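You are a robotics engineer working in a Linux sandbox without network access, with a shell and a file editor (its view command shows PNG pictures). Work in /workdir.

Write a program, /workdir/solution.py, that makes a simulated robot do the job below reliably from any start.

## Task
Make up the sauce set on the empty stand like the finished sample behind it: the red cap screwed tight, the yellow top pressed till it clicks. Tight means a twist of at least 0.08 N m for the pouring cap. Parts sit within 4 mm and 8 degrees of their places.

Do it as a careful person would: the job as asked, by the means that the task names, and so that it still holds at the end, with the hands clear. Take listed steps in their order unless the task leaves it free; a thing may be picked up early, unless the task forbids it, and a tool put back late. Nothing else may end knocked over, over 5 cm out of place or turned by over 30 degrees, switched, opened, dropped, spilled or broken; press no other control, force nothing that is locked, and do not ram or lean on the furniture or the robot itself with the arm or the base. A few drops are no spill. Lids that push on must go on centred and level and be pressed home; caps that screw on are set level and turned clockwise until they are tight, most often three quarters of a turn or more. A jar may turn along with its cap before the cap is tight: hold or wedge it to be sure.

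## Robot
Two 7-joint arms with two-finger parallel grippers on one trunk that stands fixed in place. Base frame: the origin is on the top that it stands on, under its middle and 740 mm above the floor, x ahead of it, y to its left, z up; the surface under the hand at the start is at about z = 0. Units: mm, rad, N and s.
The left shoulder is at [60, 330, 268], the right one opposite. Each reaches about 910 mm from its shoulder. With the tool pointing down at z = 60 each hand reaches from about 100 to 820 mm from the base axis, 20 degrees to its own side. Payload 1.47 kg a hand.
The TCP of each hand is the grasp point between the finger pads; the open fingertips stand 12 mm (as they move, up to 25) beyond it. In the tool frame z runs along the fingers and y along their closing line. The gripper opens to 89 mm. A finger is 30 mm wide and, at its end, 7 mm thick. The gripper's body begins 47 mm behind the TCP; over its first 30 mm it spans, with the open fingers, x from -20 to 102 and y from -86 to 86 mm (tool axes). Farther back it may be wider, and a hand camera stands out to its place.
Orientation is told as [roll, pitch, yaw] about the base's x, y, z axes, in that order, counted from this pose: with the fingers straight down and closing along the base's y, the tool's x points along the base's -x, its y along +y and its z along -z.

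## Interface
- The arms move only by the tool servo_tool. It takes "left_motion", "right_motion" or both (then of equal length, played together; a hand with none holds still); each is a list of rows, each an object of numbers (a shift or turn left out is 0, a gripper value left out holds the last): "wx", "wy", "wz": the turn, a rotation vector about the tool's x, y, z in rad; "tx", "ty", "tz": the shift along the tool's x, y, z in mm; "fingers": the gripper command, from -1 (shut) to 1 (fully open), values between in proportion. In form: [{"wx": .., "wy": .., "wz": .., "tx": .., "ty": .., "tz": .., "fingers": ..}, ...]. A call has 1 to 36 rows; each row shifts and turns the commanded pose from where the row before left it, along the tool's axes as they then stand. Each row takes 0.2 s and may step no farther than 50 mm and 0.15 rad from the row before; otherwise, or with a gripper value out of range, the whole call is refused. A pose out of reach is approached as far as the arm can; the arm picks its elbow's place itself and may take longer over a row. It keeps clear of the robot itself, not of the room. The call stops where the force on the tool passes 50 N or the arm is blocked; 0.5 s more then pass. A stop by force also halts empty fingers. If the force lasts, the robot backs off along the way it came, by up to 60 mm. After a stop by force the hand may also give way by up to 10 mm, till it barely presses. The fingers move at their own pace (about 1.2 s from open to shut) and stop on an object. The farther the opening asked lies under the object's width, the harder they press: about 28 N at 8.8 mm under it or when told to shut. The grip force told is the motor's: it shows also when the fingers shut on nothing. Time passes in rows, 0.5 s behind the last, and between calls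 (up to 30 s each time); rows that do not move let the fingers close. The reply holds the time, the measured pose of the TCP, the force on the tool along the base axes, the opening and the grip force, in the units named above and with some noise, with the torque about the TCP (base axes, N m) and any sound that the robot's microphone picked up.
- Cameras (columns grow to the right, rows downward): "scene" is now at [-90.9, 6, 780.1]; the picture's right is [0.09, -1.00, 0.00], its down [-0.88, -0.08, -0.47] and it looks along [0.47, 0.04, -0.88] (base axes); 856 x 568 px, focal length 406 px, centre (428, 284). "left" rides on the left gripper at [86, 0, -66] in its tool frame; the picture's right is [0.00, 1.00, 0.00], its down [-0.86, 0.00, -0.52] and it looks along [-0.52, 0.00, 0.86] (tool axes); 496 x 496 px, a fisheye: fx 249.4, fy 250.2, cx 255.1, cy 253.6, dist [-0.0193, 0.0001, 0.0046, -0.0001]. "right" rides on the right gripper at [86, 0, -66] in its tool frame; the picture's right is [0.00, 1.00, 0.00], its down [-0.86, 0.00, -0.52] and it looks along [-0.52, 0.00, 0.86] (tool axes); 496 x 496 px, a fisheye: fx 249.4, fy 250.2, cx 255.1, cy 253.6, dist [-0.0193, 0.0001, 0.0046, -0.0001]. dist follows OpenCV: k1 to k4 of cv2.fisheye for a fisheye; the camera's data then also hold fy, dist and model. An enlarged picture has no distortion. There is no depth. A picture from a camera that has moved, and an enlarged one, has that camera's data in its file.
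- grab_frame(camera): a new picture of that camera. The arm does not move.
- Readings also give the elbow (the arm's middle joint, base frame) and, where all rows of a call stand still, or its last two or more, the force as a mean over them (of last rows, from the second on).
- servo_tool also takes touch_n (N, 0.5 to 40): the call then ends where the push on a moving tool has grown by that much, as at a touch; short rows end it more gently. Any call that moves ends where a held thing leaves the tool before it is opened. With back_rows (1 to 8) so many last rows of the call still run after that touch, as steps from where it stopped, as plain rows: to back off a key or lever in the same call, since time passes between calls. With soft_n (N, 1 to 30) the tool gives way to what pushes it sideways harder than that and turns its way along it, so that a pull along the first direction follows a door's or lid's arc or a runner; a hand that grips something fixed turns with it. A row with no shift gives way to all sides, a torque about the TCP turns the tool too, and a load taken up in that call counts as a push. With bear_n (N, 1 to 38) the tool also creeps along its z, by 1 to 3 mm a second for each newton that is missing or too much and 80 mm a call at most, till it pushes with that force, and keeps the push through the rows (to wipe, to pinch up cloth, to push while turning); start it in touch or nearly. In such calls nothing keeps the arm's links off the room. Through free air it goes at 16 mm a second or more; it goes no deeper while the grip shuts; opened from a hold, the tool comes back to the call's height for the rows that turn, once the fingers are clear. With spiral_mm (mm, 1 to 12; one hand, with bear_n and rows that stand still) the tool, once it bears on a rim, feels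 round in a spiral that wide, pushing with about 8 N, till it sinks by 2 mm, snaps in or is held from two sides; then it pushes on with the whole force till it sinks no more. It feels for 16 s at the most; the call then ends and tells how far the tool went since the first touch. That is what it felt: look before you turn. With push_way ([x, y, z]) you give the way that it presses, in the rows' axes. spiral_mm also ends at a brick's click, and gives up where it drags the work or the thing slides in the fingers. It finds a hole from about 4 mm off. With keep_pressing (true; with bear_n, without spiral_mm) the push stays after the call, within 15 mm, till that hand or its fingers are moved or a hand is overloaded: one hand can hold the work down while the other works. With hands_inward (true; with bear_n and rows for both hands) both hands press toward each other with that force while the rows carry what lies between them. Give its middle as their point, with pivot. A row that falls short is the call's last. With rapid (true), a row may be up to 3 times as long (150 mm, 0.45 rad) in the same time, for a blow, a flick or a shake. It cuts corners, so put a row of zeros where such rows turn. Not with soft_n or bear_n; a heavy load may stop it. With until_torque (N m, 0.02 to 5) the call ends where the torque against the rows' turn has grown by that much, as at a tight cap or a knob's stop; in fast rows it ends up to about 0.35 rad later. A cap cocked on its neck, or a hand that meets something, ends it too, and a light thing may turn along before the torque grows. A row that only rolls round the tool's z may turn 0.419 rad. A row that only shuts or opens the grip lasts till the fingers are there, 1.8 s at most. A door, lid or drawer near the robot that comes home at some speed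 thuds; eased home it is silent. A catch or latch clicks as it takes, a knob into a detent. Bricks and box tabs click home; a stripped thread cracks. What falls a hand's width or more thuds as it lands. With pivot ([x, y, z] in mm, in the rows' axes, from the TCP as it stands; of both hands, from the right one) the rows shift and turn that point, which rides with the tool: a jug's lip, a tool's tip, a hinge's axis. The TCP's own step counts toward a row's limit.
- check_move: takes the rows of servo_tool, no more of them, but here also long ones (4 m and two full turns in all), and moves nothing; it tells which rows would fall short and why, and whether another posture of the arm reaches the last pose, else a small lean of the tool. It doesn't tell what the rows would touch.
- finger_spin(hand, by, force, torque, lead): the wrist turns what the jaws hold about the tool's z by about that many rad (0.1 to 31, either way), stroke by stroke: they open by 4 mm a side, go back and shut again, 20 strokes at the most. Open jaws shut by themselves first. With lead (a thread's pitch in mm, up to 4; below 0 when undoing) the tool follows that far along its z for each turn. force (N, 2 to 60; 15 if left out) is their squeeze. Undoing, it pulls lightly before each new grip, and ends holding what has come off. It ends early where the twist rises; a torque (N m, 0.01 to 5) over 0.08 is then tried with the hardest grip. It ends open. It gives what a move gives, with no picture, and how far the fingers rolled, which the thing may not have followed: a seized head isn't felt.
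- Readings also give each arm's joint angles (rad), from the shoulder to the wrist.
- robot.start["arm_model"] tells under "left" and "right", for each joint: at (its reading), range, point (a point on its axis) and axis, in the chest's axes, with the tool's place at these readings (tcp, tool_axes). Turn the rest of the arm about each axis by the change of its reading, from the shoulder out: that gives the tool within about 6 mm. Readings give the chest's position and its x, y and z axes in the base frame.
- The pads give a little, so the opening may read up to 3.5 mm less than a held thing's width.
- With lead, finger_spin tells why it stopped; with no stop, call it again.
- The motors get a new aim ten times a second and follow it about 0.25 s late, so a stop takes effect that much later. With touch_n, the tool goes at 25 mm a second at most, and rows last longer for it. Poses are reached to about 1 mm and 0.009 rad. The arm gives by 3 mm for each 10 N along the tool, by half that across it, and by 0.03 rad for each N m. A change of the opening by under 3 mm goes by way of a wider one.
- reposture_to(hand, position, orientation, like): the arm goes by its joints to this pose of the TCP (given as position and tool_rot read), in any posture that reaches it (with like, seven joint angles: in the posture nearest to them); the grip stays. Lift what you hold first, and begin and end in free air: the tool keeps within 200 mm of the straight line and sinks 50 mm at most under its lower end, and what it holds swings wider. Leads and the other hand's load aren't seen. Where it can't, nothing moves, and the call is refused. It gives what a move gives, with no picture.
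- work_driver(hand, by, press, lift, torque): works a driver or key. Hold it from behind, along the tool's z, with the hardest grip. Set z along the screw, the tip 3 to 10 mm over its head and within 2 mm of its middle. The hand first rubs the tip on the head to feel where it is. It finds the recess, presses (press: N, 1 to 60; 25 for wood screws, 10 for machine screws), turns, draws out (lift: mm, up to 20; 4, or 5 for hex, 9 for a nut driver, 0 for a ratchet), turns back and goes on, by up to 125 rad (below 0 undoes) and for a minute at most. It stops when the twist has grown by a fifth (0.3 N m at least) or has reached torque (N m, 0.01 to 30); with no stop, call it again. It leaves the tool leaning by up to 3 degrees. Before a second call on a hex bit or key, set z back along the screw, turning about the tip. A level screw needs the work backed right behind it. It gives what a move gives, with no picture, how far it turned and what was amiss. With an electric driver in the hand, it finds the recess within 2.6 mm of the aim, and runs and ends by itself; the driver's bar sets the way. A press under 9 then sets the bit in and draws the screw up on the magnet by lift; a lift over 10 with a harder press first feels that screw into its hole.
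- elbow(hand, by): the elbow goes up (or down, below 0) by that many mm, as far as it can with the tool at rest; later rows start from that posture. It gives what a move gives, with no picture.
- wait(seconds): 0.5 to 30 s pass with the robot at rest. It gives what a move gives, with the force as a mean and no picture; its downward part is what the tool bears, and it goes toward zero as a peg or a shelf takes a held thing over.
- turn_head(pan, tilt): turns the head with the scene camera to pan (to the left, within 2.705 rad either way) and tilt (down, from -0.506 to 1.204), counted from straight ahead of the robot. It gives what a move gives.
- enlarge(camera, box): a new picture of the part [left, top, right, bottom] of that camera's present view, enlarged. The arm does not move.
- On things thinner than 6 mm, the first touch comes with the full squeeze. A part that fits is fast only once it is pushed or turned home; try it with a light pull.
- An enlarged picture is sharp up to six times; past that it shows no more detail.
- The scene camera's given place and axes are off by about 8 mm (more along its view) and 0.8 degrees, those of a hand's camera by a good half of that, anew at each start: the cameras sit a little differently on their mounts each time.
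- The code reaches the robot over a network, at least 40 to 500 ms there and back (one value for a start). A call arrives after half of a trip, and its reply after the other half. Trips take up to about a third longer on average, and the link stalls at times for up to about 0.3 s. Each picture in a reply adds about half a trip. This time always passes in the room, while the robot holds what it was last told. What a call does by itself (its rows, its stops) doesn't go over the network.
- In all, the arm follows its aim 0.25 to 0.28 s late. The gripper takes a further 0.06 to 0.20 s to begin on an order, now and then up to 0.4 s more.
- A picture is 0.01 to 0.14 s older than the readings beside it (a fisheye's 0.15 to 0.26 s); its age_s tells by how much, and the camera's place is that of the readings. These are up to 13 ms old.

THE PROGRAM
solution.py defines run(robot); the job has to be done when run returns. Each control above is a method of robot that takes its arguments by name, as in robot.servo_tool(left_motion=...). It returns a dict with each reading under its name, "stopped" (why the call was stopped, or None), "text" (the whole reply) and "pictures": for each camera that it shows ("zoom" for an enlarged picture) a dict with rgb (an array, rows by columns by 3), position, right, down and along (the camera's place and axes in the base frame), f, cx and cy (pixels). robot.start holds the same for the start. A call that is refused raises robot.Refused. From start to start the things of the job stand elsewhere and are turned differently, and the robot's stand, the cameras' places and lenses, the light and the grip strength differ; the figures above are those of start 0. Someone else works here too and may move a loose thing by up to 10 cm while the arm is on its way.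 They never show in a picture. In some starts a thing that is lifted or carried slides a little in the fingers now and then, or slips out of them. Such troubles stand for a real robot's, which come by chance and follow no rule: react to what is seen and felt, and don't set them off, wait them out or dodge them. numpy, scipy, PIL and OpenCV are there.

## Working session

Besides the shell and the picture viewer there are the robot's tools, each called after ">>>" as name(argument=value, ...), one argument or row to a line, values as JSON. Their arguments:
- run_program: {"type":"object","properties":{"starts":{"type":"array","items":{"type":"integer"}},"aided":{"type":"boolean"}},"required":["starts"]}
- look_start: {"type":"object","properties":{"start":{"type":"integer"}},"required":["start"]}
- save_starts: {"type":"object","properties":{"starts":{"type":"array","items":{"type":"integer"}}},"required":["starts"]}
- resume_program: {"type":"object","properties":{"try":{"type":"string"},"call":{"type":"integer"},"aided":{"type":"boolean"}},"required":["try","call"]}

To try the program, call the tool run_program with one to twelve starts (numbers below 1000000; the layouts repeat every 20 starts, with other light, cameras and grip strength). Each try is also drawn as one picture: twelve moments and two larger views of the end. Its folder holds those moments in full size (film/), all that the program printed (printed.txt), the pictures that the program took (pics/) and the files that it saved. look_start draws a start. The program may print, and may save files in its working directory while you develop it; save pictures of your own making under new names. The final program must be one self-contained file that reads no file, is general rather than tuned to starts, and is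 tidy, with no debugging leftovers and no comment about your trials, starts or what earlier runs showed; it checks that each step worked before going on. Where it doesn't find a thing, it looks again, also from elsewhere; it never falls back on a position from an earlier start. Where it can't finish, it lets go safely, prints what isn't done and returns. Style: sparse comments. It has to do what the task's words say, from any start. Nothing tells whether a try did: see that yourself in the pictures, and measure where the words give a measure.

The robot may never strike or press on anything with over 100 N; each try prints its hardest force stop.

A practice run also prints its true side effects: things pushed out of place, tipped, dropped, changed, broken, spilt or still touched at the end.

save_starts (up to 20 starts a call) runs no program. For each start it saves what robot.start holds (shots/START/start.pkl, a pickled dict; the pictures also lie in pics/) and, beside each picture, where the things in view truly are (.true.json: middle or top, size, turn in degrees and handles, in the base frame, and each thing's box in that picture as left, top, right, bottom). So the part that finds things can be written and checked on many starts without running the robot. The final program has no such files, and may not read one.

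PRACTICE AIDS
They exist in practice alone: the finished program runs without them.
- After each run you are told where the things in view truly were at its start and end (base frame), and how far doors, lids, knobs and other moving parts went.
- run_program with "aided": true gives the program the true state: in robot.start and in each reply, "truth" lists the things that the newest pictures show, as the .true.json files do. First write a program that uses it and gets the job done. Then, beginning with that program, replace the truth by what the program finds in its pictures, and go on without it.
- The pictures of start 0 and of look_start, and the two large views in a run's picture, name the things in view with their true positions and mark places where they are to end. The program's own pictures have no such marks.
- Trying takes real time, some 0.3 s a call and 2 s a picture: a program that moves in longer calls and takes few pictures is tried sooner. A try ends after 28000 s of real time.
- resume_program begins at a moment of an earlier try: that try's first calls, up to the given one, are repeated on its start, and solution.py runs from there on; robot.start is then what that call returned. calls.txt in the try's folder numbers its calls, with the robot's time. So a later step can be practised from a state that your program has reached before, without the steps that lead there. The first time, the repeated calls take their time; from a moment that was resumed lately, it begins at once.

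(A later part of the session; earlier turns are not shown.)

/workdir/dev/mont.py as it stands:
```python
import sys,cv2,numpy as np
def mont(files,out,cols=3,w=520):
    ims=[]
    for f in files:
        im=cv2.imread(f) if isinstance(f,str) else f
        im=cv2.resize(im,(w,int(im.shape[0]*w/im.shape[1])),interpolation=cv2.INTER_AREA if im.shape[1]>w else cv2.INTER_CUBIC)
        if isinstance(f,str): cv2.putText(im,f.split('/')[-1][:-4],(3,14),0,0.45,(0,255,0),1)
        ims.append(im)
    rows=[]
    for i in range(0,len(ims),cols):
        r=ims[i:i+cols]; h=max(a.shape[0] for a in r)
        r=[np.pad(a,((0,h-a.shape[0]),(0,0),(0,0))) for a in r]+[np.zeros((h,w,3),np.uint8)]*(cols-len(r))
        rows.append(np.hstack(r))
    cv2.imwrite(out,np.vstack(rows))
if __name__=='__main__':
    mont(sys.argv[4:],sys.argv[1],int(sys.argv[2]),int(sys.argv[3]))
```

```bash
cd /workdir && cat src/e_job.py
```

```text
# ---------------------------------------------------------------- the job

NAMES = {'tin': 'spice tin', 'bottle': 'sauce bottle', 'pot': 'mustard pot', 'picks': 'toothpick pot',
         'lid': 'mustard lid', 'cap': 'red cap', 'top': 'yellow top', 'sign': 'table sign'}
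# Height of the fingertips above the part's foot, and its width there.
GRIPS = {'tin': (25, 36), 'bottle': (25, 48), 'pot': (25, 40), 'picks': (25, 28), 'lid': (14, 14), 'cap': (3, 34),
         'top': (2, 37), 'sign': (82, 6)}
# Heights above its home at which a part's foot meets the rim, and at which it comes to rest.
SEATS = {'lid': (7, 0), 'cap': (13, 6), 'top': (9, 2)}
STEPS = 'tin', 'bottle', 'pot', 'picks', 'lid', 'cap', 'screw', 'top', 'click', 'sign'
NEEDS = {**UNDER, 'screw': 'cap', 'click': 'top'}
HEADINGS = np.arange(24) * rad(15)
SPARE, CARRY, PITCH = 18, 150, 3.0


def grasp_of(name, pose, heading, tilt):
    """The tool pose that holds a standing part."""
    height, width = GRIPS[name]
    pad = apply(pose, np.array([0, 0, height + 10 + 15 * abs(np.sin(tilt))]))
    return tool(pad, heading, tilt) @ frame((0, 0, 10 - tip_length(width)))


def gripping(arm, name):
    return -4.5 < arm.opening - GRIPS[name][1] < 3 and arm.reading('grip_force') > 8


def at_height(pose, z):
    return raised(pose, z - pose[2, 3])


def middle(name, pose):
    return apply(pose, np.array([0, 0, SHAPES[name].height / 2]))


def misturn(name, pose, home):
    """How far a part is turned from its home, where that can be seen."""
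    return wrap(yaw_of(pose) - yaw_of(home), np.pi) if name in ('tin', 'sign') else 0.0


class Job:
    def __init__(self, robot):
        self.rig = Rig(robot)
        self.arms = [Arm(self.rig, side) for side in ('left', 'right')]
        self.table = Table(self.arms)
        self.finished, self.spurned = set(), []
        self.held = self.source = None

    # -- looking

    def go_over(self, arm, pose, opening=89):
        """Bring one hand high over a pose, the other out of its way, and look around."""
        for other in self.arms:
            if other is not arm:
                other.park()
        arm.rise()
        arm.jump(at_height(pose, HIGH), opening)
        if arm.calibrated:
            self.table.review(arm.look())

    def look_from_head(self):
        for arm in self.arms:
            arm.park()
        for pan, tilt in ((0, 1.1), (0.25, 0.95), (-0.25, 1.2)):
            self.rig.call('turn_head', pan=pan, tilt=tilt)
            self.rig.call('wait', seconds=0.5)
            camera = Camera(self.rig.call('grab_frame', camera='scene')['pictures']['scene'])
            area = camera.box(grid([100, 660], [-300, 300], [0, 120]))
            view = View(self.rig.call('enlarge', camera='scene', box=area)['pictures']['zoom'])
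            self.table.review(view, ('stand', 'sample'), np.inf)
            if 'stand' in self.table.poses:
                return
        raise Trouble('the empty stand is not to be seen')

    def calibrate(self, arm):
        """Find how the hand's camera really sits, from several views of the stand."""
        stand = self.table.poses['stand']
        bearing, close, wide = arm.bearing(stand), [], []
        for offset, turn in (((0, 0, HIGH), 0), ((10, 50, 175), 1.9), ((-20, -50, 175), 0.2), ((30, 0, 215), -1.9)):
            pose = tool(stand[:3, 3] + offset, bearing + turn)
            arm.move(pose, around=True) if close else self.go_over(arm, pose)
            wide.append(arm.look())
            close.append(arm.look(middle('stand', stand), 140))
        fix, stand, support = fit_mount(close, SHAPES['stand'], stand)
        if support < 0.55 or norm(fix[:3, 3]) > 25:
            self.table.forget('stand')
            raise Trouble(f'the {arm.side} camera could not be set by the stand')
        arm.fix, arm.calibrated, self.table.poses['stand'] = fix, True, stand
        for view in wide[::-1]:
            view.mount(fix)
            self.table.review(view)

    def search(self):
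        """Look from more and more places until nothing is missing."""
        for x, y, heading in ((300, 330, 0.5), (210, 100, 0.3), (430, 180, -0.6), (230, 200, -2.0), (330, 440, 1.8)):
            for arm in self.arms:
                if self.table.missing():
                    self.go_over(arm, tool((x, y * arm.outward, HIGH), heading * arm.outward))

    def get_ready(self, step):
        for arm in self.arms:
            if not arm.calibrated:
                if 'stand' not in self.table.poses:
                    self.look_from_head()
                self.calibrate(arm)
        missing = set(self.table.missing())
        if missing - self.given_up or missing & {'stand', step, 'holder' if step == 'sign' else step}:
            self.search()
            self.given_up = set(self.table.missing())
        for name in ('stand', step):
            if name in SHAPES and self.table.pose(name) is None:
                raise Trouble(f'the {NAMES.get(name, name)} is not to be seen')

    def measure(self, view, name, slack=(4, 4, 0, 0, 0, 0), extra=(), heights=None):
        """Fit a thing closely where it is believed to be, or at one of several heights there."""
        shape, pose, others = SHAPES[name], self.table.pose(name), self.table.bodies(name) + list(extra)
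        if name not in self.table.load('stand'):
            pose = snap(view, shape, pose, 8, others=others)
        starts = [at_height(pose, z) for z in heights] if heights else [pose]
        pose, support = max((refine(view, shape, start, slack, others) for start in starts), key=second)
        log('measure', name, support, pose[:3, 3] - self.table.pose(name)[:3, 3], turn_of(pose @ inv(self.table.pose(name))))
        if support < 0.4:
            raise Trouble(f'the {NAMES.get(name, name)} is not where it was')
        return pose

    def measure_stand(self, view, extra=()):
        self.table.poses['stand'] = self.measure(view, 'stand', (2, 2, 0, 0, 0, 0.01), extra)

    def look_at(self, arm, name):
        """Take a close look at a part that is to be picked."""
        table, shape = self.table, SHAPES[name]
        view = arm.look(middle(name, table.pose(name)), max(45, 0.7 * shape.height))
        if name in table.load('holder'):
            pose = fit_standing(view, SHAPES['signpost'], table.poses['holder'], 8, table.bodies('holder', name))[0]
            table.poses['holder'] = pose
        pose = self.measure(view, name, (4, 4, 0, 0, 0, 0) if shape.round else (1, 1, 0, 0.02, 0.02, 0.03))
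        if name == 'tin':
            faced = face_label(view, pose, table.bodies(name))
            pose = pose if faced is None else faced
            log('label', faced is not None, np.degrees(yaw_of(pose)))
        table.put(name, pose, table.riders.get(name, (None,))[0])
        return pose

    # -- planning

    def cost(self, arm, pose, opening, obstacles):
        """How awkward and how cramped it is to come down to a pose."""
        cost = arm.strain(pose) + 0.5 * arm.strain(at_height(pose, HIGH))
        if cost == np.inf:
            return cost
        hand = [(gripper(opening), pose)]
        gap = min(clearance(hand, obstacles), clearance([(gripper(opening), raised(pose, 50))], self.table.fixtures))
        if gap < 2 or points_of(hand)[:, 2].min() < 0:
            return np.inf
        return cost + 30 / gap + sum(4 for other, tried in self.spurned if other is arm and apart(pose, tried) < 40
                                     and norm(turn_of(inv(tried) @ pose)) < 0.6)

    def best_drop(self, arm, name, hold):
        """The cheapest tool pose that has a part at its home, as (cost, pose)."""
        home = raised(self.table.home(name), SEATS.get(name, (20, 0))[1])
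        drops = [home @ upright((0, 0, 0), turn) @ inv(hold)
                 for turn in ((0, np.pi) if name in ('tin', 'sign') else HEADINGS)]
        obstacles = self.table.bodies(name, 'stand', UNDER.get(name))
        return min(((self.cost(arm, drop, GRIPS[name][1] + 12, obstacles), drop) for drop in drops), key=first)

    def best_grasp(self, name):
        pose, obstacles = self.table.pose(name), self.table.bodies(name)
        headings = HEADINGS if SHAPES[name].round else yaw_of(pose) + np.array([0, np.pi])
        best = np.inf, None, None
        for tilt in (0, -0.25, 0.25, -0.5, 0.5, -0.7, 0.7):
            for arm in self.arms:
                grasps = [grasp_of(name, pose, heading, tilt) for heading in headings if 6 * abs(tilt) < best[0]]
                costs = [self.cost(arm, grasp, GRIPS[name][1] + SPARE, obstacles) + 6 * abs(tilt) for grasp in grasps]
                for cost, grasp in sorted(zip(costs, grasps), key=first)[:8 if name == 'tin' else 2]:
                    if cost < best[0]:
                        best = min(best, (cost + self.best_drop(arm, name, inv(grasp) @ pose)[0], arm, grasp), key=first)
        log('grasp', name, best[0], best[1] and (best[1].side, np.degrees(heading_of(best[2])), lean_of(best[2] @ DOWN)))
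        if best[0] == np.inf:
            raise Trouble(f'there is no room to grip the {NAMES[name]}')
        return best[1:]

    # -- picking and placing

    def pick(self, name):
        table, (height, width) = self.table, GRIPS[name]
        arm, grasp = self.best_grasp(name)
        planned = table.pose(name)
        hold = inv(grasp) @ planned

        def aim(pose):
            """The planned grasp, moved along with the part."""
            turn = 0 if SHAPES[name].round else wrap(yaw_of(pose) - yaw_of(planned), np.pi)
            pad = np.array([0, 0, height + 10])
            moved = upright(apply(pose, pad), turn) @ frame(-apply(planned, pad)) @ grasp
            if apart(pose, planned) > 25 or self.cost(arm, moved, width + SPARE, table.bodies(name)) == np.inf:
                raise Trouble(f'the {NAMES[name]} or a thing beside it has moved')
            return moved

        self.go_over(arm, grasp, width + SPARE)
        if table.pose(name) is None or 'stand' not in table.poses:
            raise Trouble(f'the {NAMES[name]} or the stand is gone from its place')
        target, above = aim(table.pose(name)), SHAPES[name].height - height + 22
        drop = self.best_drop(arm, name, hold)[1]
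        if not arm.can_follow([target, at_height(target, HIGH), *arm.waypoints(at_height(drop, HIGH)), drop]):
            self.spurned.append((arm, grasp))
            raise Trouble(f'the {arm.side} arm cannot take the {NAMES[name]} that way')
        arm.move(raised(target, max(above, 150 - target[2, 3])))
        table.review(arm.look())
        if table.pose(name) is None:
            raise Trouble(f'the {NAMES[name]} is gone from its place')
        target = aim(self.look_at(arm, name))
        if self.best_drop(arm, name, inv(target) @ table.pose(name))[0] == np.inf:
            raise Trouble(f'the {NAMES[name]} could not be set down from that grip')
        for lift in (above, 0):
            if arm.feel(raised(target, lift), 3):
                self.spurned.append((arm, grasp))
                raise Trouble(f'the hand touched something on its way to the {NAMES[name]}')
            target = aim(self.look_at(arm, name))
            arm.settle(raised(target, lift), within=0.8)
        arm.fingers(width - 12)
        log('gripped', name, arm.opening, arm.reading('grip_force'))
        if not gripping(arm, name):
            arm.fingers(width + SPARE)
            raise Trouble(f'the {NAMES[name]} is not between the fingers')
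        self.source = self.look_at(arm, name)
        self.held, table.in_hand = (arm, name, inv(arm.pose) @ self.source), name
        table.forget(name)
        arm.move(raised(arm.pose, 25), step=12)

    def check_hold(self, view):
        """Measure how the part lies in the fingers: it may have slid down or swung."""
        arm, name, hold = self.held
        shape, others, was = SHAPES[name], self.table.bodies(), arm.pose @ hold
        if not gripping(arm, name):
            raise Trouble(f'the {NAMES[name]} has slipped out of the fingers')
        axes = upright(arm.pose[:3, 3], yaw_of(arm.pose))
        slides = np.arange(-3, shape.height - GRIPS[name][0], 3)
        pose, support = max((refine(view, shape, raised(was, -slide), (0, 0.5, 2, 0, 0, 0), others, axes, (2, 0.8))
                             for slide in slides), key=second)
        starts = [axes @ frame(turn=(0, swing, 0)) @ inv(axes) @ pose for swing in span(0.24 * (support < 0.55), 0.12)]
        swung, better = max((refine(view, shape, start, (2, 0.5, 2, 0.01, 0.1, 0), others, axes)
                             for start in starts), key=second)
        log('hold', name, support, (pose - was)[:3, 3], better, (swung - was)[:3, 3], np.degrees(turn_of(swung @ inv(was))))
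        if better > support + 0.08:
            pose, support = swung, better
        if support < 0.4:
            raise Trouble(f'the {NAMES[name]} lies oddly in the fingers')
        self.held = arm, name, inv(arm.pose) @ pose
        return pose

    def carry(self, target):
        arm, name, hold = self.held
        arm.move(raised(arm.pose, max(0, CARRY - (arm.pose @ hold)[2, 3])))
        arm.move(raised(target, CARRY - (target @ hold)[2, 3]), around=True)

    def place(self):
        table, (arm, name, hold) = self.table, self.held
        rim, rest = SEATS.get(name, (20, 0))
        cost, drop = self.best_drop(arm, name, hold)
        if cost == np.inf:
            raise Trouble(f'there is no room to set the {NAMES[name]} down')
        self.carry(drop)
        view, size = arm.look(), max(50, 0.8 * SHAPES[name].height)
        view.blockers.append((SHAPES[name], self.check_hold(arm.look(middle(name, arm.pose @ hold), size))))
        table.review(view, ('stand',))
        if 'stand' not in table.poses or apart(table.home(name), drop @ hold) > 15:
            raise Trouble('the stand has moved')
        turn = yaw_of(drop @ hold) - yaw_of(table.home(name))

        def seat(lift):
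            return raised(table.home(name), lift) @ upright((0, 0, 0), turn) @ inv(self.held[2])

        arm.feel(seat(rim + 12), 3)
        for attempt in range(12):
            view = arm.look(middle(name, raised(table.home(name), rim + 4)), max(70, size))
            part = [(SHAPES[name], self.check_hold(view))]
            self.measure_stand(view, part)
            if name in UNDER:
                table.put(UNDER[name], self.measure(view, UNDER[name], (1, 1, 0, 0, 0, 0), part), 'stand')
            nudge = frame(0.6 * max(0, attempt - 1) ** 0.5 * np.array([np.cos(2.4 * attempt), np.sin(2.4 * attempt), 0]))
            arm.move(raised(arm.pose, max(0, seat(rim + 4)[2, 3] - arm.pose[2, 3])))
            arm.settle(nudge @ seat(rim + 3), self.held[2][:3, 3])
            touched = arm.feel(nudge @ seat(rest - 2), 3, step=1.2)
            short = (arm.pose @ self.held[2])[2, 3] - table.home(name)[2, 3] - rest
            log('down', name, touched, short, arm.reading('contact_force'), (arm.pose @ self.held[2] - table.home(name))[:2, 3])
            if short < 2.2:
                break
            arm.move(raised(arm.pose, rim + 12 - rest - short), step=12)
        else:
            raise Trouble(f'the {NAMES[name]} does not go in')
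        table.put(name, raised(table.home(name), rest) @ upright((0, 0, 0), turn), 'stand')
        self.let_go()
        self.inspect(arm, name)

    def let_go(self):
        arm, name, _ = self.held
        arm.fingers(GRIPS[name][1] + 12)
        self.held = self.table.in_hand = None
        arm.move(raised(arm.pose, SHAPES[name].height - GRIPS[name][0] + 25), step=20)

    def inspect(self, arm, name):
        """See that a part sits in its place; if it doesn't, it counts as loose again."""
        table = self.table
        view = arm.look(middle(name, table.pose(name)), 80)
        self.measure_stand(view)
        believed = table.pose(name)
        try:
            pose = self.measure(view, name, (2, 2, 1, 0, 0, 0) if SHAPES[name].round else (1, 1, 0, 0.03, 0.03, 0.03))
        except Trouble:
            table.forget(name)
            raise
        if name == 'tin':
            faced = face_label(view, pose, table.bodies(name))
            pose = pose if faced is None else faced
        home = table.home(name)
        log('inspect', name, pose[:3, 3] - home[:3, 3], np.degrees(misturn(name, pose, home)), np.degrees(lean_of(pose)))
        if (apart(pose, home) > 3 or abs(pose[2, 3] - believed[2, 3]) > 3 or lean_of(pose) > rad(7)
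                or abs(misturn(name, pose, home)) > rad(5)):
            table.put(name, pose)
            raise Trouble(f'the {NAMES[name]} does not sit right')
        table.put(name, at_height(pose, believed[2, 3]), 'stand')

    # -- the cap and the top

    def best_hold(self):
        """The hand that holds the bottle and its pose, the other hand and its poses through one stroke."""
        foot, width = self.table.pose('bottle')[:3, 3], GRIPS['bottle'][1]
        turns, obstacles = np.arange(48) * rad(7.5), self.table.bodies('bottle', 'cap')
        twists = [fingertips_at(foot + [0, 0, 82], turn, 0, 34) for turn in turns]
        holds = [fingertips_at(foot + [0, 0, 41], turn, -1.03, width) @ frame((0, 0, 3)) for turn in turns]
        gaps = np.array([min(clearance([(gripper(44), raised(twist, z))], [(gripper(width), holds[0])])
                             for z in (0, 30, 70)) for twist in twists])
        best = np.inf, None
        for holder, turner in (self.arms, self.arms[::-1]):
            costs = np.array([self.cost(turner, twist, 44, obstacles) for twist in twists])
            if costs.min() == np.inf:
                continue
            links = turner.spine(turner.posture(twists[costs.argmin()]))
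            for i in range(0, 48, 2):
                cost, room = self.cost(holder, holds[i], width + SPARE, obstacles), np.roll(gaps, i)
                if cost >= best[0]:
                    continue
                between = norm(holder.spine(holder.posture(holds[i]))[:, None] - links, axis=2).min()
                for start, length in grid(np.arange(48), np.arange(5, 16)) if between > 135 else ():
                    stroke = (start - np.arange(length + 1)) % 48
                    if room[stroke].min() > 4:
                        total = cost + costs[stroke].max() + 25 / room[stroke].min() + 50 / length + 600 / between
                        best = min(best, (total, (holder, holds[i], turner, [twists[k] for k in stroke])), key=first)
        if best[1] is None:
            raise Trouble('there is no room to hold the bottle')
        log('hold plan', best[0], best[1][0].side, np.degrees(heading_of(best[1][1])), lean_of(best[1][1] @ DOWN), np.degrees([heading_of(best[1][3][0]), heading_of(best[1][3][-1])]))
        return best[1]

    def screw(self):
        table, width = self.table, GRIPS['bottle'][1]
        holder, hold, turner, stroke = self.best_hold()
        planned = table.pose('bottle')

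        def follow(name):
            shift = (table.pose(name) - planned)[:3, 3] * [1, 1, 0] if 'stand' in table.poses else np.inf
            if norm(shift) > 10:
                raise Trouble('the stand has moved')
            return frame(shift)

        self.spurned += [(holder, hold), (turner, stroke[0])]
        self.go_over(holder, hold, width + SPARE)
        if not holder.can_follow([follow('bottle') @ hold]):
            raise Trouble(f'the {holder.side} arm cannot reach the bottle that way')
        holder.move(raised(follow('bottle') @ hold, 95))
        view = holder.look(middle('bottle', planned), 90)
        self.measure_stand(view)
        table.put('bottle', self.measure(view, 'bottle'), 'stand')
        holder.settle(raised(follow('bottle') @ hold, 80), within=0.8)
        if holder.feel(follow('bottle') @ hold, 3):
            raise Trouble('the hand touched something on its way to the bottle')
        holder.settle(follow('bottle') @ hold)
        holder.fingers(width - 12)
        log('holding', holder.opening, holder.reading('contact_force'))
        if not gripping(holder, 'bottle'):
            raise Trouble('the bottle is not between the fingers')
        turner.jump(at_height(stroke[len(stroke) // 2], HIGH + 30), 44)
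        turner.move(raised(follow('bottle') @ stroke[0], 45))

        def look_at_cap():
            view = turner.look(middle('cap', table.pose('cap')), 45)
            heights = [HOMES['cap'][2, 3] + z for z in (0, 3, 6)]
            table.put('cap', self.measure(view, 'cap', (2, 2, 2, 0, 0, 0), [holder.hand()], heights), 'stand')
            return table.pose('cap')[2, 3] - HOMES['cap'][2, 3]

        look_at_cap()
        start = follow('cap') @ stroke[0]
        turner.settle(raised(start, 25))
        if turner.feel(start, 3):
            raise Trouble('the hand touched something on its way to the cap')
        tight = self.twist(turner, start, (len(stroke) - 1) * rad(7.5))
        turner.move(raised(turner.pose, 45), step=20)
        gap = look_at_cap()
        log('cap', tight, gap)
        self.withdraw()
        if not tight or gap > 2:
            raise Trouble('the red cap is not tight')

    def twist(self, arm, start, angle):
        """Turn the cap clockwise, stroke by stroke, until it has resisted twice; tells whether it did."""
        stiff = 0
        for _ in range(int(7 * np.pi / angle)):
            step = min(0.025, angle / 20) if stiff else angle / np.ceil(angle / 0.1)
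            rows = [{'wz': step, 'tz': PITCH * step / (2 * np.pi)}] * (20 if stiff else round(angle / step))
            arm.settle(start, within=0.6)
            arm.fingers(GRIPS['cap'][1] - 8)
            stopped = arm.servo(rows, until_torque=0.22)['stopped']
            stiff = stiff + 1 if stopped or abs(arm.reading('torque')[2]) > 0.12 else 0
            log('stroke', arm.opening, arm.reading('grip_force'), arm.reading('torque'), arm.reading('contact_force'), np.degrees(heading_of(arm.pose)), bool(stopped))
            arm.fingers(44)
            if stiff == 2:
                return True
            arm.servo([{'wz': -wrap(heading_of(start) - heading_of(arm.pose)) / 6}] * 6)
        return False

    def click(self):
        table = self.table
        top = table.pose('top')
        crown, obstacles = top[:3, 3] + [0, 0, SHAPES['top'].height], table.bodies('top', 'tin')
        cost, arm, press = min(((self.cost(arm, pose, 0, obstacles), arm, pose) for arm in self.arms for pose in
                                (fingertips_at(crown, heading, 0, 0) for heading in HEADINGS)), key=first)
        if cost == np.inf:
            raise Trouble('there is no room to press the yellow top')
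        self.spurned.append((arm, press))
        self.go_over(arm, press, 40)
        if 'stand' not in table.poses or apart(top, table.pose('top')) > 10:
            raise Trouble('the stand has moved')
        arm.move(raised(press, 50))
        view = arm.look(crown, 70)
        self.measure_stand(view)
        press = frame((self.measure(view, 'top', (2, 2, 2, 0, 0, 0)) - top)[:3, 3] * [1, 1, 0]) @ press
        arm.fingers(0)
        arm.settle(raised(press, 6))
        for force, depth in ((2, 5), (14, 9), (14, 14)):
            if force == 2 or depth == 9 or 'snap' not in self.rig.sounds:
                arm.feel(raised(press, -depth), force, step=1)
                log('press', arm.pose[:3, 3] - press[:3, 3], arm.reading('contact_force'), self.rig.sounds)
        arm.move(raised(press, 50), step=15)
        arm.fingers(40)
        view = arm.look(crown, 70)
        self.measure_stand(view)
        table.put('top', self.measure(view, 'top', (2, 2, 2, 0, 0, 0)), 'stand')
        log('top', (table.pose('top') - table.home('top'))[:3, 3])
        if 'snap' not in self.rig.sounds:
            raise Trouble('the yellow top has not clicked')

    # -- the whole

    def done(self, step):
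        return step in self.finished or step in self.table.load('stand')

    def withdraw(self):
        """Open the hands and park them, the upper one first."""
        for arm in sorted(self.arms, key=lambda arm: -arm.pose[2, 3]):
            if arm.reading('grip_force') > 5:
                arm.fingers(arm.opening + 14)
            arm.park()

    def recover(self):
        """After trouble: put back what is held and get out of the way."""
        if self.held:
            arm, name, hold = self.held
            if gripping(arm, name):
                back = self.source @ inv(hold)
                self.carry(back)
                arm.feel(raised(back, -4), 3, step=4)
                self.table.put(name, self.source)
                self.let_go()
            self.held = self.table.in_hand = None
        self.withdraw()

    def work(self):
        self.given_up = set()
        failures = dict.fromkeys(STEPS, 0)
        while True:
            ready = [step for step in STEPS if not self.done(step) and failures[step] < 6
                     and (step not in NEEDS or self.done(NEEDS[step]))]
            if not ready:
                break
            step = min(ready, key=lambda step: failures[step] // 2)
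            log('STEP', step, self.rig.now['time'])
            try:
                self.get_ready(step)
                if step in HOMES:
                    self.pick(step)
                    self.place()
                else:
                    getattr(self, step)()
                    self.finished.add(step)
            except Trouble as trouble:
                print(f'{step}: {trouble}')
                failures[step] += 1
                try:
                    self.recover()
                except Trouble as trouble:
                    print(f'{step}: {trouble}')
                    break
        for arm in self.arms:
            arm.park()
        return [step for step in STEPS if not self.done(step)]


def run(robot):
    left = Job(robot).work()
    print('Not done: ' + ', '.join(left) if left else 'The sauce set is made up.')
```

```bash
cd /workdir && cat dev/util.py dev/t15.py dev/t16.py dev/t18.py dev/t19.py; ls runs/020_start7; sed -n '340,$p' runs/020_start7/printed.txt | cut -c1-260
```

```text
import sys,pickle,glob,json,time; sys.path.insert(0,'/workdir/dev')
from mont import mont
for f in sorted(glob.glob('/workdir/src/*.py')): exec(compile(open(f).read(),f,'exec'))
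np.set_printoptions(precision=2,suppress=True,linewidth=200,legacy="1.25")
def log(*a): print(*[round(float(x),2) if isinstance(x,(float,np.floating)) else (tuple(round(float(y),2) if isinstance(y,(float,np.floating)) else y for y in x) if isinstance(x,tuple) else x) for x in a])
TN={'bottle':'sauce bottle','cap':'pouring cap','tin':'spice tin','top':'shaker top','pot':'mustard pot','lid':'mustard pot lid','picks':'toothpick pot','sign':'table number sign','holder':'sign holder','stand':'sauce stand'}
NT={v:k for k,v in TN.items()}
def tpose(t): return upright((*t['centre'][:2],t['foot_top_z'][0]),rad(t['yaw']))
def draw(v,items,size=400,crop=True):
    px=np.vstack([v.project(apply(p,s.points)) for s,p,*_ in items]); c=(px.min(0)+px.max(0))/2; h=(px.max(0)-px.min(0)).max()*0.62
    if not crop: c=np.array(v.rgb.shape[1::-1])/2; h=c.max()
    k=size/2/h; M=np.array([[k,0,size/2-k*c[0]],[0,k,size/2-k*c[1]]]); im=cv2.warpAffine(v.picture['rgb'][:,:,::-1],M,(size,size),flags=cv2.INTER_CUBIC)
    for s,p,*o in items:
        cu=v.visible(s,p,*o)
        for q in (v.project(apply(p,cu[:,:3]))-c)*k+size/2: cv2.circle(im,(int(q[0]*16),int(q[1]*16)),14,(0,255,0),-1,cv2.LINE_AA,4)
    return im
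def label(im,t,y=14): cv2.putText(im,t,(3,y),0,.45,(0,0,0),3); cv2.putText(im,t,(3,y),0,.45,(255,255,255),1); return im
def load(run):
    S=pickle.load(open(glob.glob(f'/workdir/runs/{run}*/shots.pkl')[0],'rb'))
    for p in S: p['rgb']=cv2.imdecode(p['rgb'],cv2.IMREAD_UNCHANGED)
    return S
def armpose(now,side):
    roll,pitch,yaw=now[side+'_tool_rot']
    return upright(now[side+'_position'],yaw)@frame(turn=(0,pitch,0))@frame(turn=(roll,0,0))@DOWN
def mkview(p,fix=np.eye(4)):
    b=[] if p['hand']=='scene' else [(gripper(round(p['now'][p['hand']+'_opening'])),armpose(p['now'],p['hand']))]
    return View(p,fix,b)
from util import *
from t10 import world,F
class Fake: pass
for run in list(F)[int(sys.argv[1]):int(sys.argv[2])]:
    S=load(run); W=world(S[-1]['truth']); r=Fake(); r.start=pickle.load(open('shots/%d/start.pkl'%(int(run[-2:])%20),'rb')); j=Job(r)
    for n,p in W.items():
        if n not in('sign','card'): j.table.poses[n]=p
    print('=====',run)
    for st in STEPS:
        t=time.time()
        try:
            if st in HOMES:
                arm,g=j.best_grasp(st); c,d=j.best_drop(arm,st,inv(g)@j.table.pose(st)); print('      at',j.table.pose(st)[:2,3],'drop %.1f %.0f'%(c,np.degrees(heading_of(d))),'t %.1f'%(time.time()-t))
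            if st=='screw': j.best_hold(); print('      t %.1f'%(time.time()-t))
        except Trouble as e: print('!!!!!',st,e)
        if st in HOMES: j.table.put(st,j.table.home(st),'stand')
from util import *
from t10 import world,F
class Fake: pass
def setup(run,upto='screw'):
    S=load(run); W=world(S[-1]['truth']); r=Fake(); r.start=pickle.load(open('shots/%d/start.pkl'%(int(run[-2:])%20),'rb')); j=Job(r)
    for n,p in W.items():
        if n not in('sign','card'): j.table.poses[n]=p
    for st in STEPS:
        if st==upto: break
        if st in HOMES: j.table.put(st,j.table.home(st),'stand')
    return j
if __name__=='__main__':
  j=setup(list(F)[int(sys.argv[1])])
  bottle=j.table.pose('bottle'); print(bottle[:3,3], np.degrees(yaw_of(j.table.pose('stand'))))
  turns=np.arange(48)*rad(7.5); obstacles=j.table.bodies('bottle','cap')
  twists=[fingertips_at(bottle[:3,3]+[0,0,82],t,0,34) for t in turns]
  for a in j.arms: print(a.side,'twist',np.array([j.cost(a,t,44,obstacles) for t in twists]).round(0))
  for tilt in (-1.05,-0.97,-1.2,1.2,1.5):
    holds=[fingertips_at(bottle[:3,3]+[0,0,50],t,tilt,48)@frame((0,0,5)) for t in turns]
    print('tilt',tilt,'low',points_of([(gripper(66),holds[0])])[:,2].min(),'tcp z',holds[0][2,3])
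    print(' gaps',np.array([min(clearance([(gripper(44),raised(t,z))],[(gripper(48),holds[0])]) for z in (0,30,70)) for t in twists]).round(0))
    print(' clear',np.array([clearance([(gripper(66),h)],obstacles) for h in holds[::2]]).round(0))
    for a in j.arms: print(' ',a.side,np.array([a.strain(h) for h in holds[::2]]).round(0)); print('  high',np.array([a.strain(at_height(h,HIGH)) for h in holds[::2]]).round(0))
from t16 import *
j=setup(list(F)[7],'sign')
pose=j.table.pose('sign'); print(pose[:3,3],np.degrees(yaw_of(pose)))
ob=j.table.bodies('sign')
for tilt in (0,-.25,.25,-.5,.5,-.75,.75):
  for a in j.arms:
    for h in yaw_of(pose)+np.array([0,np.pi]):
      g=grasp_of('sign',pose,h,tilt); q=a.posture(g)
      print(tilt,a.side,round(np.degrees(h)),'strain %.1f %.1f'%(a.strain(g),a.strain(at_height(g,HIGH))),'clear %.0f %.0f'%(clearance([(gripper(24),g)],ob),clearance([(gripper(24),raised(g,50))],j.table.fixtures)),'drop %.1f'%j.best_drop(a,'sign',inv(g)@pose)[0],q, 'fb %.0f'%norm(apply(g, np.array([0, 0, -245]))[:2] - a.base[:2]))
from util import *
ims=[]
for run,ns in (('019_start0',(264,266,184,191,153)),('019_start3',(94,96,118,457,455))):
    S=load(run)
    for p in S:
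        if p['n'] in ns and p['held']:
            v=mkview(p,p['fix'][p['hand']]); n,h=p['held']; pose=armpose(p['now'],p['hand'])@h
            t=p['truth'][TN[n]]; true=frame(np.array(t['centre'])-middle(n,pose))@pose
            ims.append(label(draw(v,[(SHAPES[n],true)],400,False),'%s %d %s'%(run,p['n'],n)))
cv2.imwrite('dev/m.png',np.vstack([np.hstack((ims+[ims[0]*0]*4)[i:i+4]) for i in range(0,len(ims),4)]))
calls.txt
film.png
printed.txt
solution.py
 735.0 #434    TRUTH held sign err [ 1.75 -5.8   0.85] tilt 3 vs 0.07 yaw 90.0 vs 89.98
 735.0 #434 hold sign 0.87 [ 1.74 -0.01 -3.04] 0.89 [ 1.96 -6.01 -0.72] [-1.89 -0.01 -0.  ]
 741.6 #435    HELD sign [347.  -6. 257.] 6.0 24.2 [ 0.6  0.8 -0.5]
 741.6 #436    TRUTH held sign err [-0.49 -6.19  3.39] tilt 3 vs 0.07 yaw 90.0 vs 90.1
 741.6 #436 hold sign 0.89 [-0.02  0.   -0.52] 0.93 [-0.24 -8.69  3.43] [-2.46  0.03 -0.  ]
 741.6 #436 measure stand 0.77 [-0.97  0.3   0.  ] [ 0.  0. -0.]
 743.5 #437    HELD sign [347.  -6. 151.] 6.0 24.8 [-0.2 -0.1  0. ]
 744.6 #438    HELD sign [347.  -6. 152.] 6.0 24.2 [ 0.   0.5 -0.6]
 747.0 #439    HELD sign [345.  -6. 143.] 6.0 24.5 [1.3 0.  0.1]
 747.0 #439 down sign True 15.18 [ 1.1 -0.3 -0.1] [-0.01 -0.37]
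 748.9 #440    HELD sign [346.  -6. 135.] 6.0 23.8 [ 1.1 -0.3 -0.1]
 748.9 #441    TRUTH held sign err [-0.1  -6.19  3.52] tilt 3 vs 0.07 yaw 89.0 vs 89.58
 748.9 #441 hold sign 0.9 [ 0.17 -0.   -0.27] 0.93 [-0.07 -8.53  3.66] [-2.39  0.02 -0.  ]
 748.9 #441 measure stand 0.78 [ 0.13 -0.02  0.  ] [0. 0. 0.]
 750.7 #442    HELD sign [345.  -7. 153.] 6.0 23.9 [-0.2 -0.1 -0.7]
 751.8 #443    HELD sign [345.  -7. 153.] 6.0 24.3 [ 0.1  0.8 -0.5]
 753.0 #444    HELD sign [345.  -5. 143.] 6.0 24.7 [-0.5  0.4  0.7]
 754.1 #445    HELD sign [345.  -7. 143.] 6.0 24.0 [ 0.1  0.7 -0.3]
 755.2 #446    HELD sign [346.  -6. 144.] 6.0 24.2 [-0.4 -0.7 -0.8]
 757.8 #447    HELD sign [346.  -6. 144.] 6.0 24.1 [ 0.   0.5 -0.8]
 757.8 #447 down sign True 14.91 [0.9 0.  0.2] [0.61 0.93]
 759.8 #448    HELD sign [346.  -5. 135.] 6.0 24.5 [0.9 0.  0.2]
 759.8 #449    TRUTH held sign err [-0.04 -6.19  4.19] tilt 3 vs 0.16 yaw 90.0 vs 90.04
 759.8 #449 hold sign 0.9 [ 0.2  -0.    0.47] 0.93 [ 0.01 -8.12  4.17] [-2.32  0.02  0.  ]
 759.8 #449 measure stand 0.79 [0.19 0.19 0.  ] [ 0.  0. -0.]
 761.6 #450    HELD sign [346.  -6. 152.] 6.0 24.4 [ 0.2  0.2 -0.8]
 762.8 #451    HELD sign [346.  -6. 152.] 6.0 24.0 [ 0.  -0.1  0. ]
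 763.9 #452    HELD sign [346.  -6. 143.] 6.0 24.1 [-0.4 -0.6 -0.2]
 766.3 #453    HELD sign [346.  -6. 143.] 6.0 24.1 [-0.3  0.1 -0.1]
 766.3 #453 down sign True 15.38 [-0.9  0.7  0.1] [-0.19 -1.04]
 768.2 #454    HELD sign [345.  -7. 135.] 6.0 24.2 [-0.9  0.7  0.1]
 768.2 #455    TRUTH held sign err [-0.84 -6.29  3.92] tilt 3 vs 0.16 yaw 90.0 vs 89.98
 768.2 #455 hold sign 0.9 [ 0.12 -0.   -0.53] 0.93 [ 0.05 -8.75  3.69] [-2.35 -0.09 -0.  ]
 768.2 #455 measure stand 0.79 [-0.02 -0.46  0.  ] [0. 0. 0.]
 770.1 #456    HELD sign [345.  -7. 152.] 6.0 24.3 [-0.2  0.2 -0.5]
 771.3 #457    HELD sign [345.  -7. 152.] 6.0 24.4 [ 0.1 -0.4  0.7]
 773.8 #458    HELD sign [346.  -5. 143.] 6.0 23.9 [ 0.6 -0.2 -1. ]
 773.8 #458 down sign True 14.94 [ 0.6 -0.7  0.3] [0.16 0.39]
 775.8 #459    HELD sign [346.  -6. 136.] 6.0 24.1 [ 0.6 -0.7  0.3]
 775.8 #460    TRUTH held sign err [-0.98 -6.28  4.36] tilt 3 vs 0.16 yaw 89.0 vs 89.58
 775.8 #460 hold sign 0.9 [-0.26  0.    0.43] 0.92 [-0.4  -8.39  4.34] [-2.32 -0.05  0.  ]
 775.8 #460 measure stand 0.79 [-0.11  0.32  0.  ] [0. 0. 0.]
 777.7 #461    HELD sign [346.  -6. 152.] 6.0 23.8 [-0.3  0.  -1. ]
 778.8 #462    HELD sign [346.  -6. 152.] 6.0 24.4 [-0.1  0.2 -0.6]
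 779.9 #463    HELD sign [344.  -6. 143.] 6.0 24.5 [-0.7  0.6 -0.7]
 781.0 #464    HELD sign [345.  -7. 143.] 6.0 24.2 [ 0.  -0.1 -0.1]
 782.1 #465    HELD sign [345.  -7. 144.] 6.0 24.3 [-0.4  0.1  0. ]
 783.3 #466    HELD sign [344.  -6. 142.] 6.0 24.1 [ 0.   0.6 -0.4]
 784.4 #467    HELD sign [344.  -7. 144.] 6.0 24.1 [-0.3  0.4  0.2]
 787.1 #468    HELD sign [343.  -7. 143.] 6.0 24.2 [ 0.  -0.2 -0.4]
 787.1 #468 down sign True 15.17 [ 0.1  0.  -0.1] [-0.87  0.67]
 789.0 #469    HELD sign [344.  -5. 135.] 6.0 23.8 [ 0.1  0.  -0.1]
 789.0 #470    TRUTH held sign err [-0.12 -6.09  4.13] tilt 3 vs 0.16 yaw 89.0 vs 89.52
 789.0 #470 hold sign 0.91 [ 0.17 -0.   -0.51] 0.93 [ 0.14 -8.66  3.53] [-2.37 -0.12  0.  ]
 789.0 #470 measure stand 0.78 [ 0.13 -0.3   0.  ] [ 0.  0. -0.]
 790.9 #471    HELD sign [345.  -6. 152.] 6.0 24.0 [-0.1  0.3  0.1]
 792.0 #472    HELD sign [345.  -6. 152.] 6.0 24.4 [-0.4  0.1  0.1]
 793.2 #473    HELD sign [346.  -7. 143.] 6.0 24.2 [ 0.   0.5 -0.3]
 794.3 #474    HELD sign [346.  -7. 144.] 6.0 24.6 [0.4 0.7 0.2]
 795.4 #475    HELD sign [346.  -7. 143.] 6.0 23.7 [-0.4 -0.5 -0.5]
 796.5 #476    HELD sign [347.  -7. 144.] 6.0 24.3 [ 0.6  0.2 -1.2]
 797.6 #477    HELD sign [347.  -8. 143.] 6.0 23.8 [1.7 0.  0. ]
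 799.9 #478    HELD sign [346.  -6. 144.] 6.0 24.1 [0.  0.4 0.4]
 799.9 #478 down sign True 16.76 [-0.1  0.1  0.3] [ 1.36 -1.11]
 801.8 #479    HELD sign [347.  -8. 137.] 6.0 23.9 [-0.1  0.1  0.3]
 801.8 #480    TRUTH held sign err [ 0.01 -5.48  4.34] tilt 3 vs 0.16 yaw 89.0 vs 89.47
 801.8 #480 hold sign 0.9 [ -0.01   0.   -21.96] 0.72 [  0.41  -9.34 -17.1 ] [-2.89 -0.08 -0.  ]
 801.8 #480 measure stand 0.81 [0.18 0.38 0.  ] [0. 0. 0.]
 803.8 #481    HELD sign [346.  -8. 152.] 6.0 24.3 [ 0.7  0.7 -0.7]
 804.9 #482    HELD sign [346.  -6. 166.] 6.0 23.5 [ 0.5  1.  -0.4]
 806.0 #483    HELD sign [346.  -4. 166.] 6.0 24.2 [ 0.6 -0.4  0. ]
 807.1 #484    HELD sign [345.  -6. 166.] 6.0 24.0 [-0.7  0.  -0.3]
 808.2 #485    HELD sign [345.  -5. 165.] 6.0 24.6 [ 0.3  1.  -0.7]
 809.3 #486    HELD sign [346.  -5. 166.] 6.0 24.8 [-1.   0.   0.3]
 810.4 #487    HELD sign [344.  -5. 166.] 6.0 24.5 [ 0.9 -0.6 -0.9]
 815.5 #488    HELD sign [345.  -5. 166.] 6.0 24.1 [ 0.2 -0.1 -0.2]
 815.5 #488 down sign False -1.5 [ 0.2 -0.5 -0.9] [0.33 0.64]
 816.9 #489    HELD sign [346.  -5. 141.] 6.0 24.3 [ 0.2 -0.5 -0.9]
 819.0 #491 measure stand 0.83 [-0.17 -0.32  0.  ] [ 0.  0. -0.]
 819.0 #491 measure sign 0.57 [-0.4   0.04  0.  ] [-0.    0.   -0.01]
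 819.0 #491 inspect sign [-0.4   0.04  0.  ] -0.38 0.2
 819.0 #491 STEP pot 819.0
 819.0 #491 grasp pot 3.97 ('right', -15.000000000000085, 0.0)
 837.1 #501 measure pot 0.8 [-0.29 -0.24  0.  ] [0. 0. 0.]
 841.6 #503 measure pot 0.73 [0.36 0.27 0.  ] [0. 0. 0.]
 845.7 #506 measure pot 0.7 [-0.98  0.    0.  ] [0. 0. 0.]
 848.8 #508 gripped pot 39.8 24.8
 848.8 #509 measure pot 0.71 [0.9  0.52 0.  ] [0. 0. 0.]
 851.3 #510    HELD pot [ 412. -147.   49.] 39.8 24.8 [-0.7 -1.2  0.3]
 853.7 #511    HELD pot [ 413. -147.   74.] 39.8 24.8 [ 0.7 -0.4 -0.7]
 856.8 #512    HELD pot [ 412. -147.  199.] 39.8 24.8 [-0.2  0.1 -1.5]
 856.8 #513    TRUTH held pot err [0.37 0.07 0.19] tilt 0 vs 0.31 yaw 107.0 vs 59.77
 856.8 #514    TRUTH held pot err [0.37 0.07 0.19] tilt 0 vs 0.31 yaw 107.0 vs 59.77
 856.8 #514 hold pot 0.65 [ 0.18 -0.19  0.39] 0.66 [-0.27 -0.75  0.13] [-0.64  0.33  0.  ]
 863.3 #515    HELD pot [294. -44. 199.] 39.8 24.9 [-0.4  0.4 -0.4]
 863.3 #516    TRUTH held pot err [ 0.12  0.   -0.39] tilt 0 vs 0.24 yaw 107.0 vs 60.17
 863.3 #516 hold pot 0.59 [ 0.18 -0.19  0.33] 0.6 [-0.25 -0.69  0.08] [-0.47  0.32 -0.  ]
 863.3 #516 measure stand 0.58 [-0.03  0.01  0.  ] [ 0.  0. -0.]
 865.2 #517    HELD pot [294. -44.  91.] 39.8 24.8 [1.2 0.3 0.6]
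 866.4 #518    HELD pot [294. -44.  91.] 39.8 24.6 [-0.2  0.5 -1.1]
 867.5 #519    HELD pot [295. -43.  82.] 39.8 24.9 [-1.3 -0.4 -1.4]
 868.6 #520    HELD pot [295. -43.  81.] 39.8 24.8 [-0.1  0.2 -1. ]
 869.7 #521    HELD pot [295. -44.  81.] 39.8 25.5 [-0.3  0.1 -0.8]
 875.0 #522    HELD pot [295. -44.  81.] 39.8 24.7 [-0.5  0.1 -0.7]
 875.0 #522 down pot True 0.62 [-0.4 -0.1 -0.2] [0.17 0.04]
 876.1 #523    HELD pot [295. -44.  59.] 39.8 25.0 [-0.4 -0.1 -0.2]
 878.2 #525 measure stand 0.65 [-0.56  0.13  0.  ] [0.   0.   0.01]
 878.2 #525 measure pot 0.78 [0.37 0.29 0.37] [ 0.  0. -0.]
 878.2 #525 inspect pot [0.37 0.29 0.37] 0.0 0.0
 878.2 #525 STEP lid 878.2
 878.2 #525 grasp lid 3.3 ('left', 75.00000000000001, 0.0)
 896.2 #535 measure lid 0.93 [ 0.09 -0.28  0.  ] [0. 0. 0.]
 901.2 #537 measure lid 0.92 [0.03 0.   0.  ] [0. 0. 0.]
 905.0 #540 measure lid 0.84 [-0.01 -1.44  0.  ] [0. 0. 0.]
 908.0 #542 gripped lid 14.8 25.1
 908.0 #543 measure lid 0.9 [ 1.2  -0.09  0.  ] [0. 0. 0.]
 910.5 #544    HELD lid [367. 182.  40.] 14.8 25.1 [ 0.3 -0.9  0.6]
 912.9 #545    HELD lid [366. 182.  65.] 14.8 25.1 [0.4 0.  0.3]
 920.8 #546    HELD lid [368. 183. 189.] 14.8 25.3 [-0.3  0.1 -0.1]
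 921.8 #547    HELD lid [296. -47. 190.] 14.8 24.8 [ 0.  -0.9 -0.2]
 921.8 #548    TRUTH held lid err [-1.89 -0.84  0.  ] tilt 0 vs 0.37 yaw 128.0 vs 105.37
 921.8 #549    TRUTH held lid err [-1.89 -0.84  0.  ] tilt 0 vs 0.37 yaw 128.0 vs 105.37
 921.8 #549 hold lid 0.76 [ 0.01 -1.32 -1.11] 0.83 [-1.05 -1.43  0.99] [-0.09 -1.02 -0.  ]
 927.1 #550    HELD lid [296. -46. 190.] 14.8 25.8 [ 0.8  0.2 -0.4]
 927.1 #551    TRUTH held lid err [-1.49 -0.2   1.12] tilt 0 vs 0.21 yaw 127.0 vs 104.97
 927.1 #551 hold lid 0.8 [-0.   -0.36  1.7 ] 0.77 [-1.54 -0.21  2.65] [-0.02 -0.69  0.  ]
 927.1 #551 measure stand 0.78 [0.58 0.36 0.  ] [0. 0. 0.]
 927.1 #551 measure pot 0.6 [-0.22 -0.08  0.  ] [ 0.  0. -0.]
 928.8 #552    HELD lid [296. -43. 108.] 14.8 25.0 [ 0.5  0.1 -1.2]
 930.0 #553    HELD lid [295. -43. 108.] 14.8 24.6 [-0.5 -0.1 -0.2]
 931.1 #554    HELD lid [297. -42.  97.] 14.8 24.8 [ 0.5 -0.4 -0.6]
 932.2 #555    HELD lid [296. -44.  98.] 14.8 24.7 [-0.5  0.1 -0.8]
 933.4 #556    HELD lid [297. -43.  98.] 14.8 25.1 [ 0.3  0.3 -0.2]
 934.5 #557    HELD lid [297. -42.  99.] 14.8 25.3 [-0.3 -0.1  0.3]
 935.6 #558    HELD lid [297. -43.  99.] 14.8 24.9 [ 0.1  0.3 -0.3]
 938.0 #559    HELD lid [297. -42.  96.] 14.8 24.7 [-0.5  0.3  0.5]
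 938.0 #559 down lid True 0.48 [ 0.4  0.4 -0.4] [-0.69 -0.89]
 939.3 #560    HELD lid [296. -44.  88.] 14.8 25.1 [ 0.4  0.4 -0.4]
 941.2 #562 measure stand 0.78 [-0.23 -0.2   0.  ] [ 0.  0. -0.]
 941.2 #562 measure lid 0.8 [-0.58 -0.8   0.09] [ 0.  0. -0.]
 941.2 #562 inspect lid [-0.58 -0.8   0.09] 0.0 0.0
The sauce set is made up.
 949.4 #565 cpu 74.81
 949.4 #565 FINAL tin [0.  1.  0.6] turn 1.0 tilt 0
 949.4 #565 FINAL bottle [ 1.  -1.   0.4] turn 0.0 tilt 0
 949.4 #565 FINAL pot [0. 0. 0.] turn 0.0 tilt 0
 949.4 #565 FINAL picks [2. 0. 1.] turn 0.0 tilt 0
 949.4 #565 FINAL lid [ 0.  -1.   0.5] turn 0.0 tilt 0
 949.4 #565 FINAL cap [ 1. -1.  0.] turn 0.0 tilt 0
 949.4 #565 FINAL top [0. 1. 1.] turn 0.0 tilt 0
 949.4 #565 FINAL sign [  1.  51. -15.] turn -34.0 tilt 90
```

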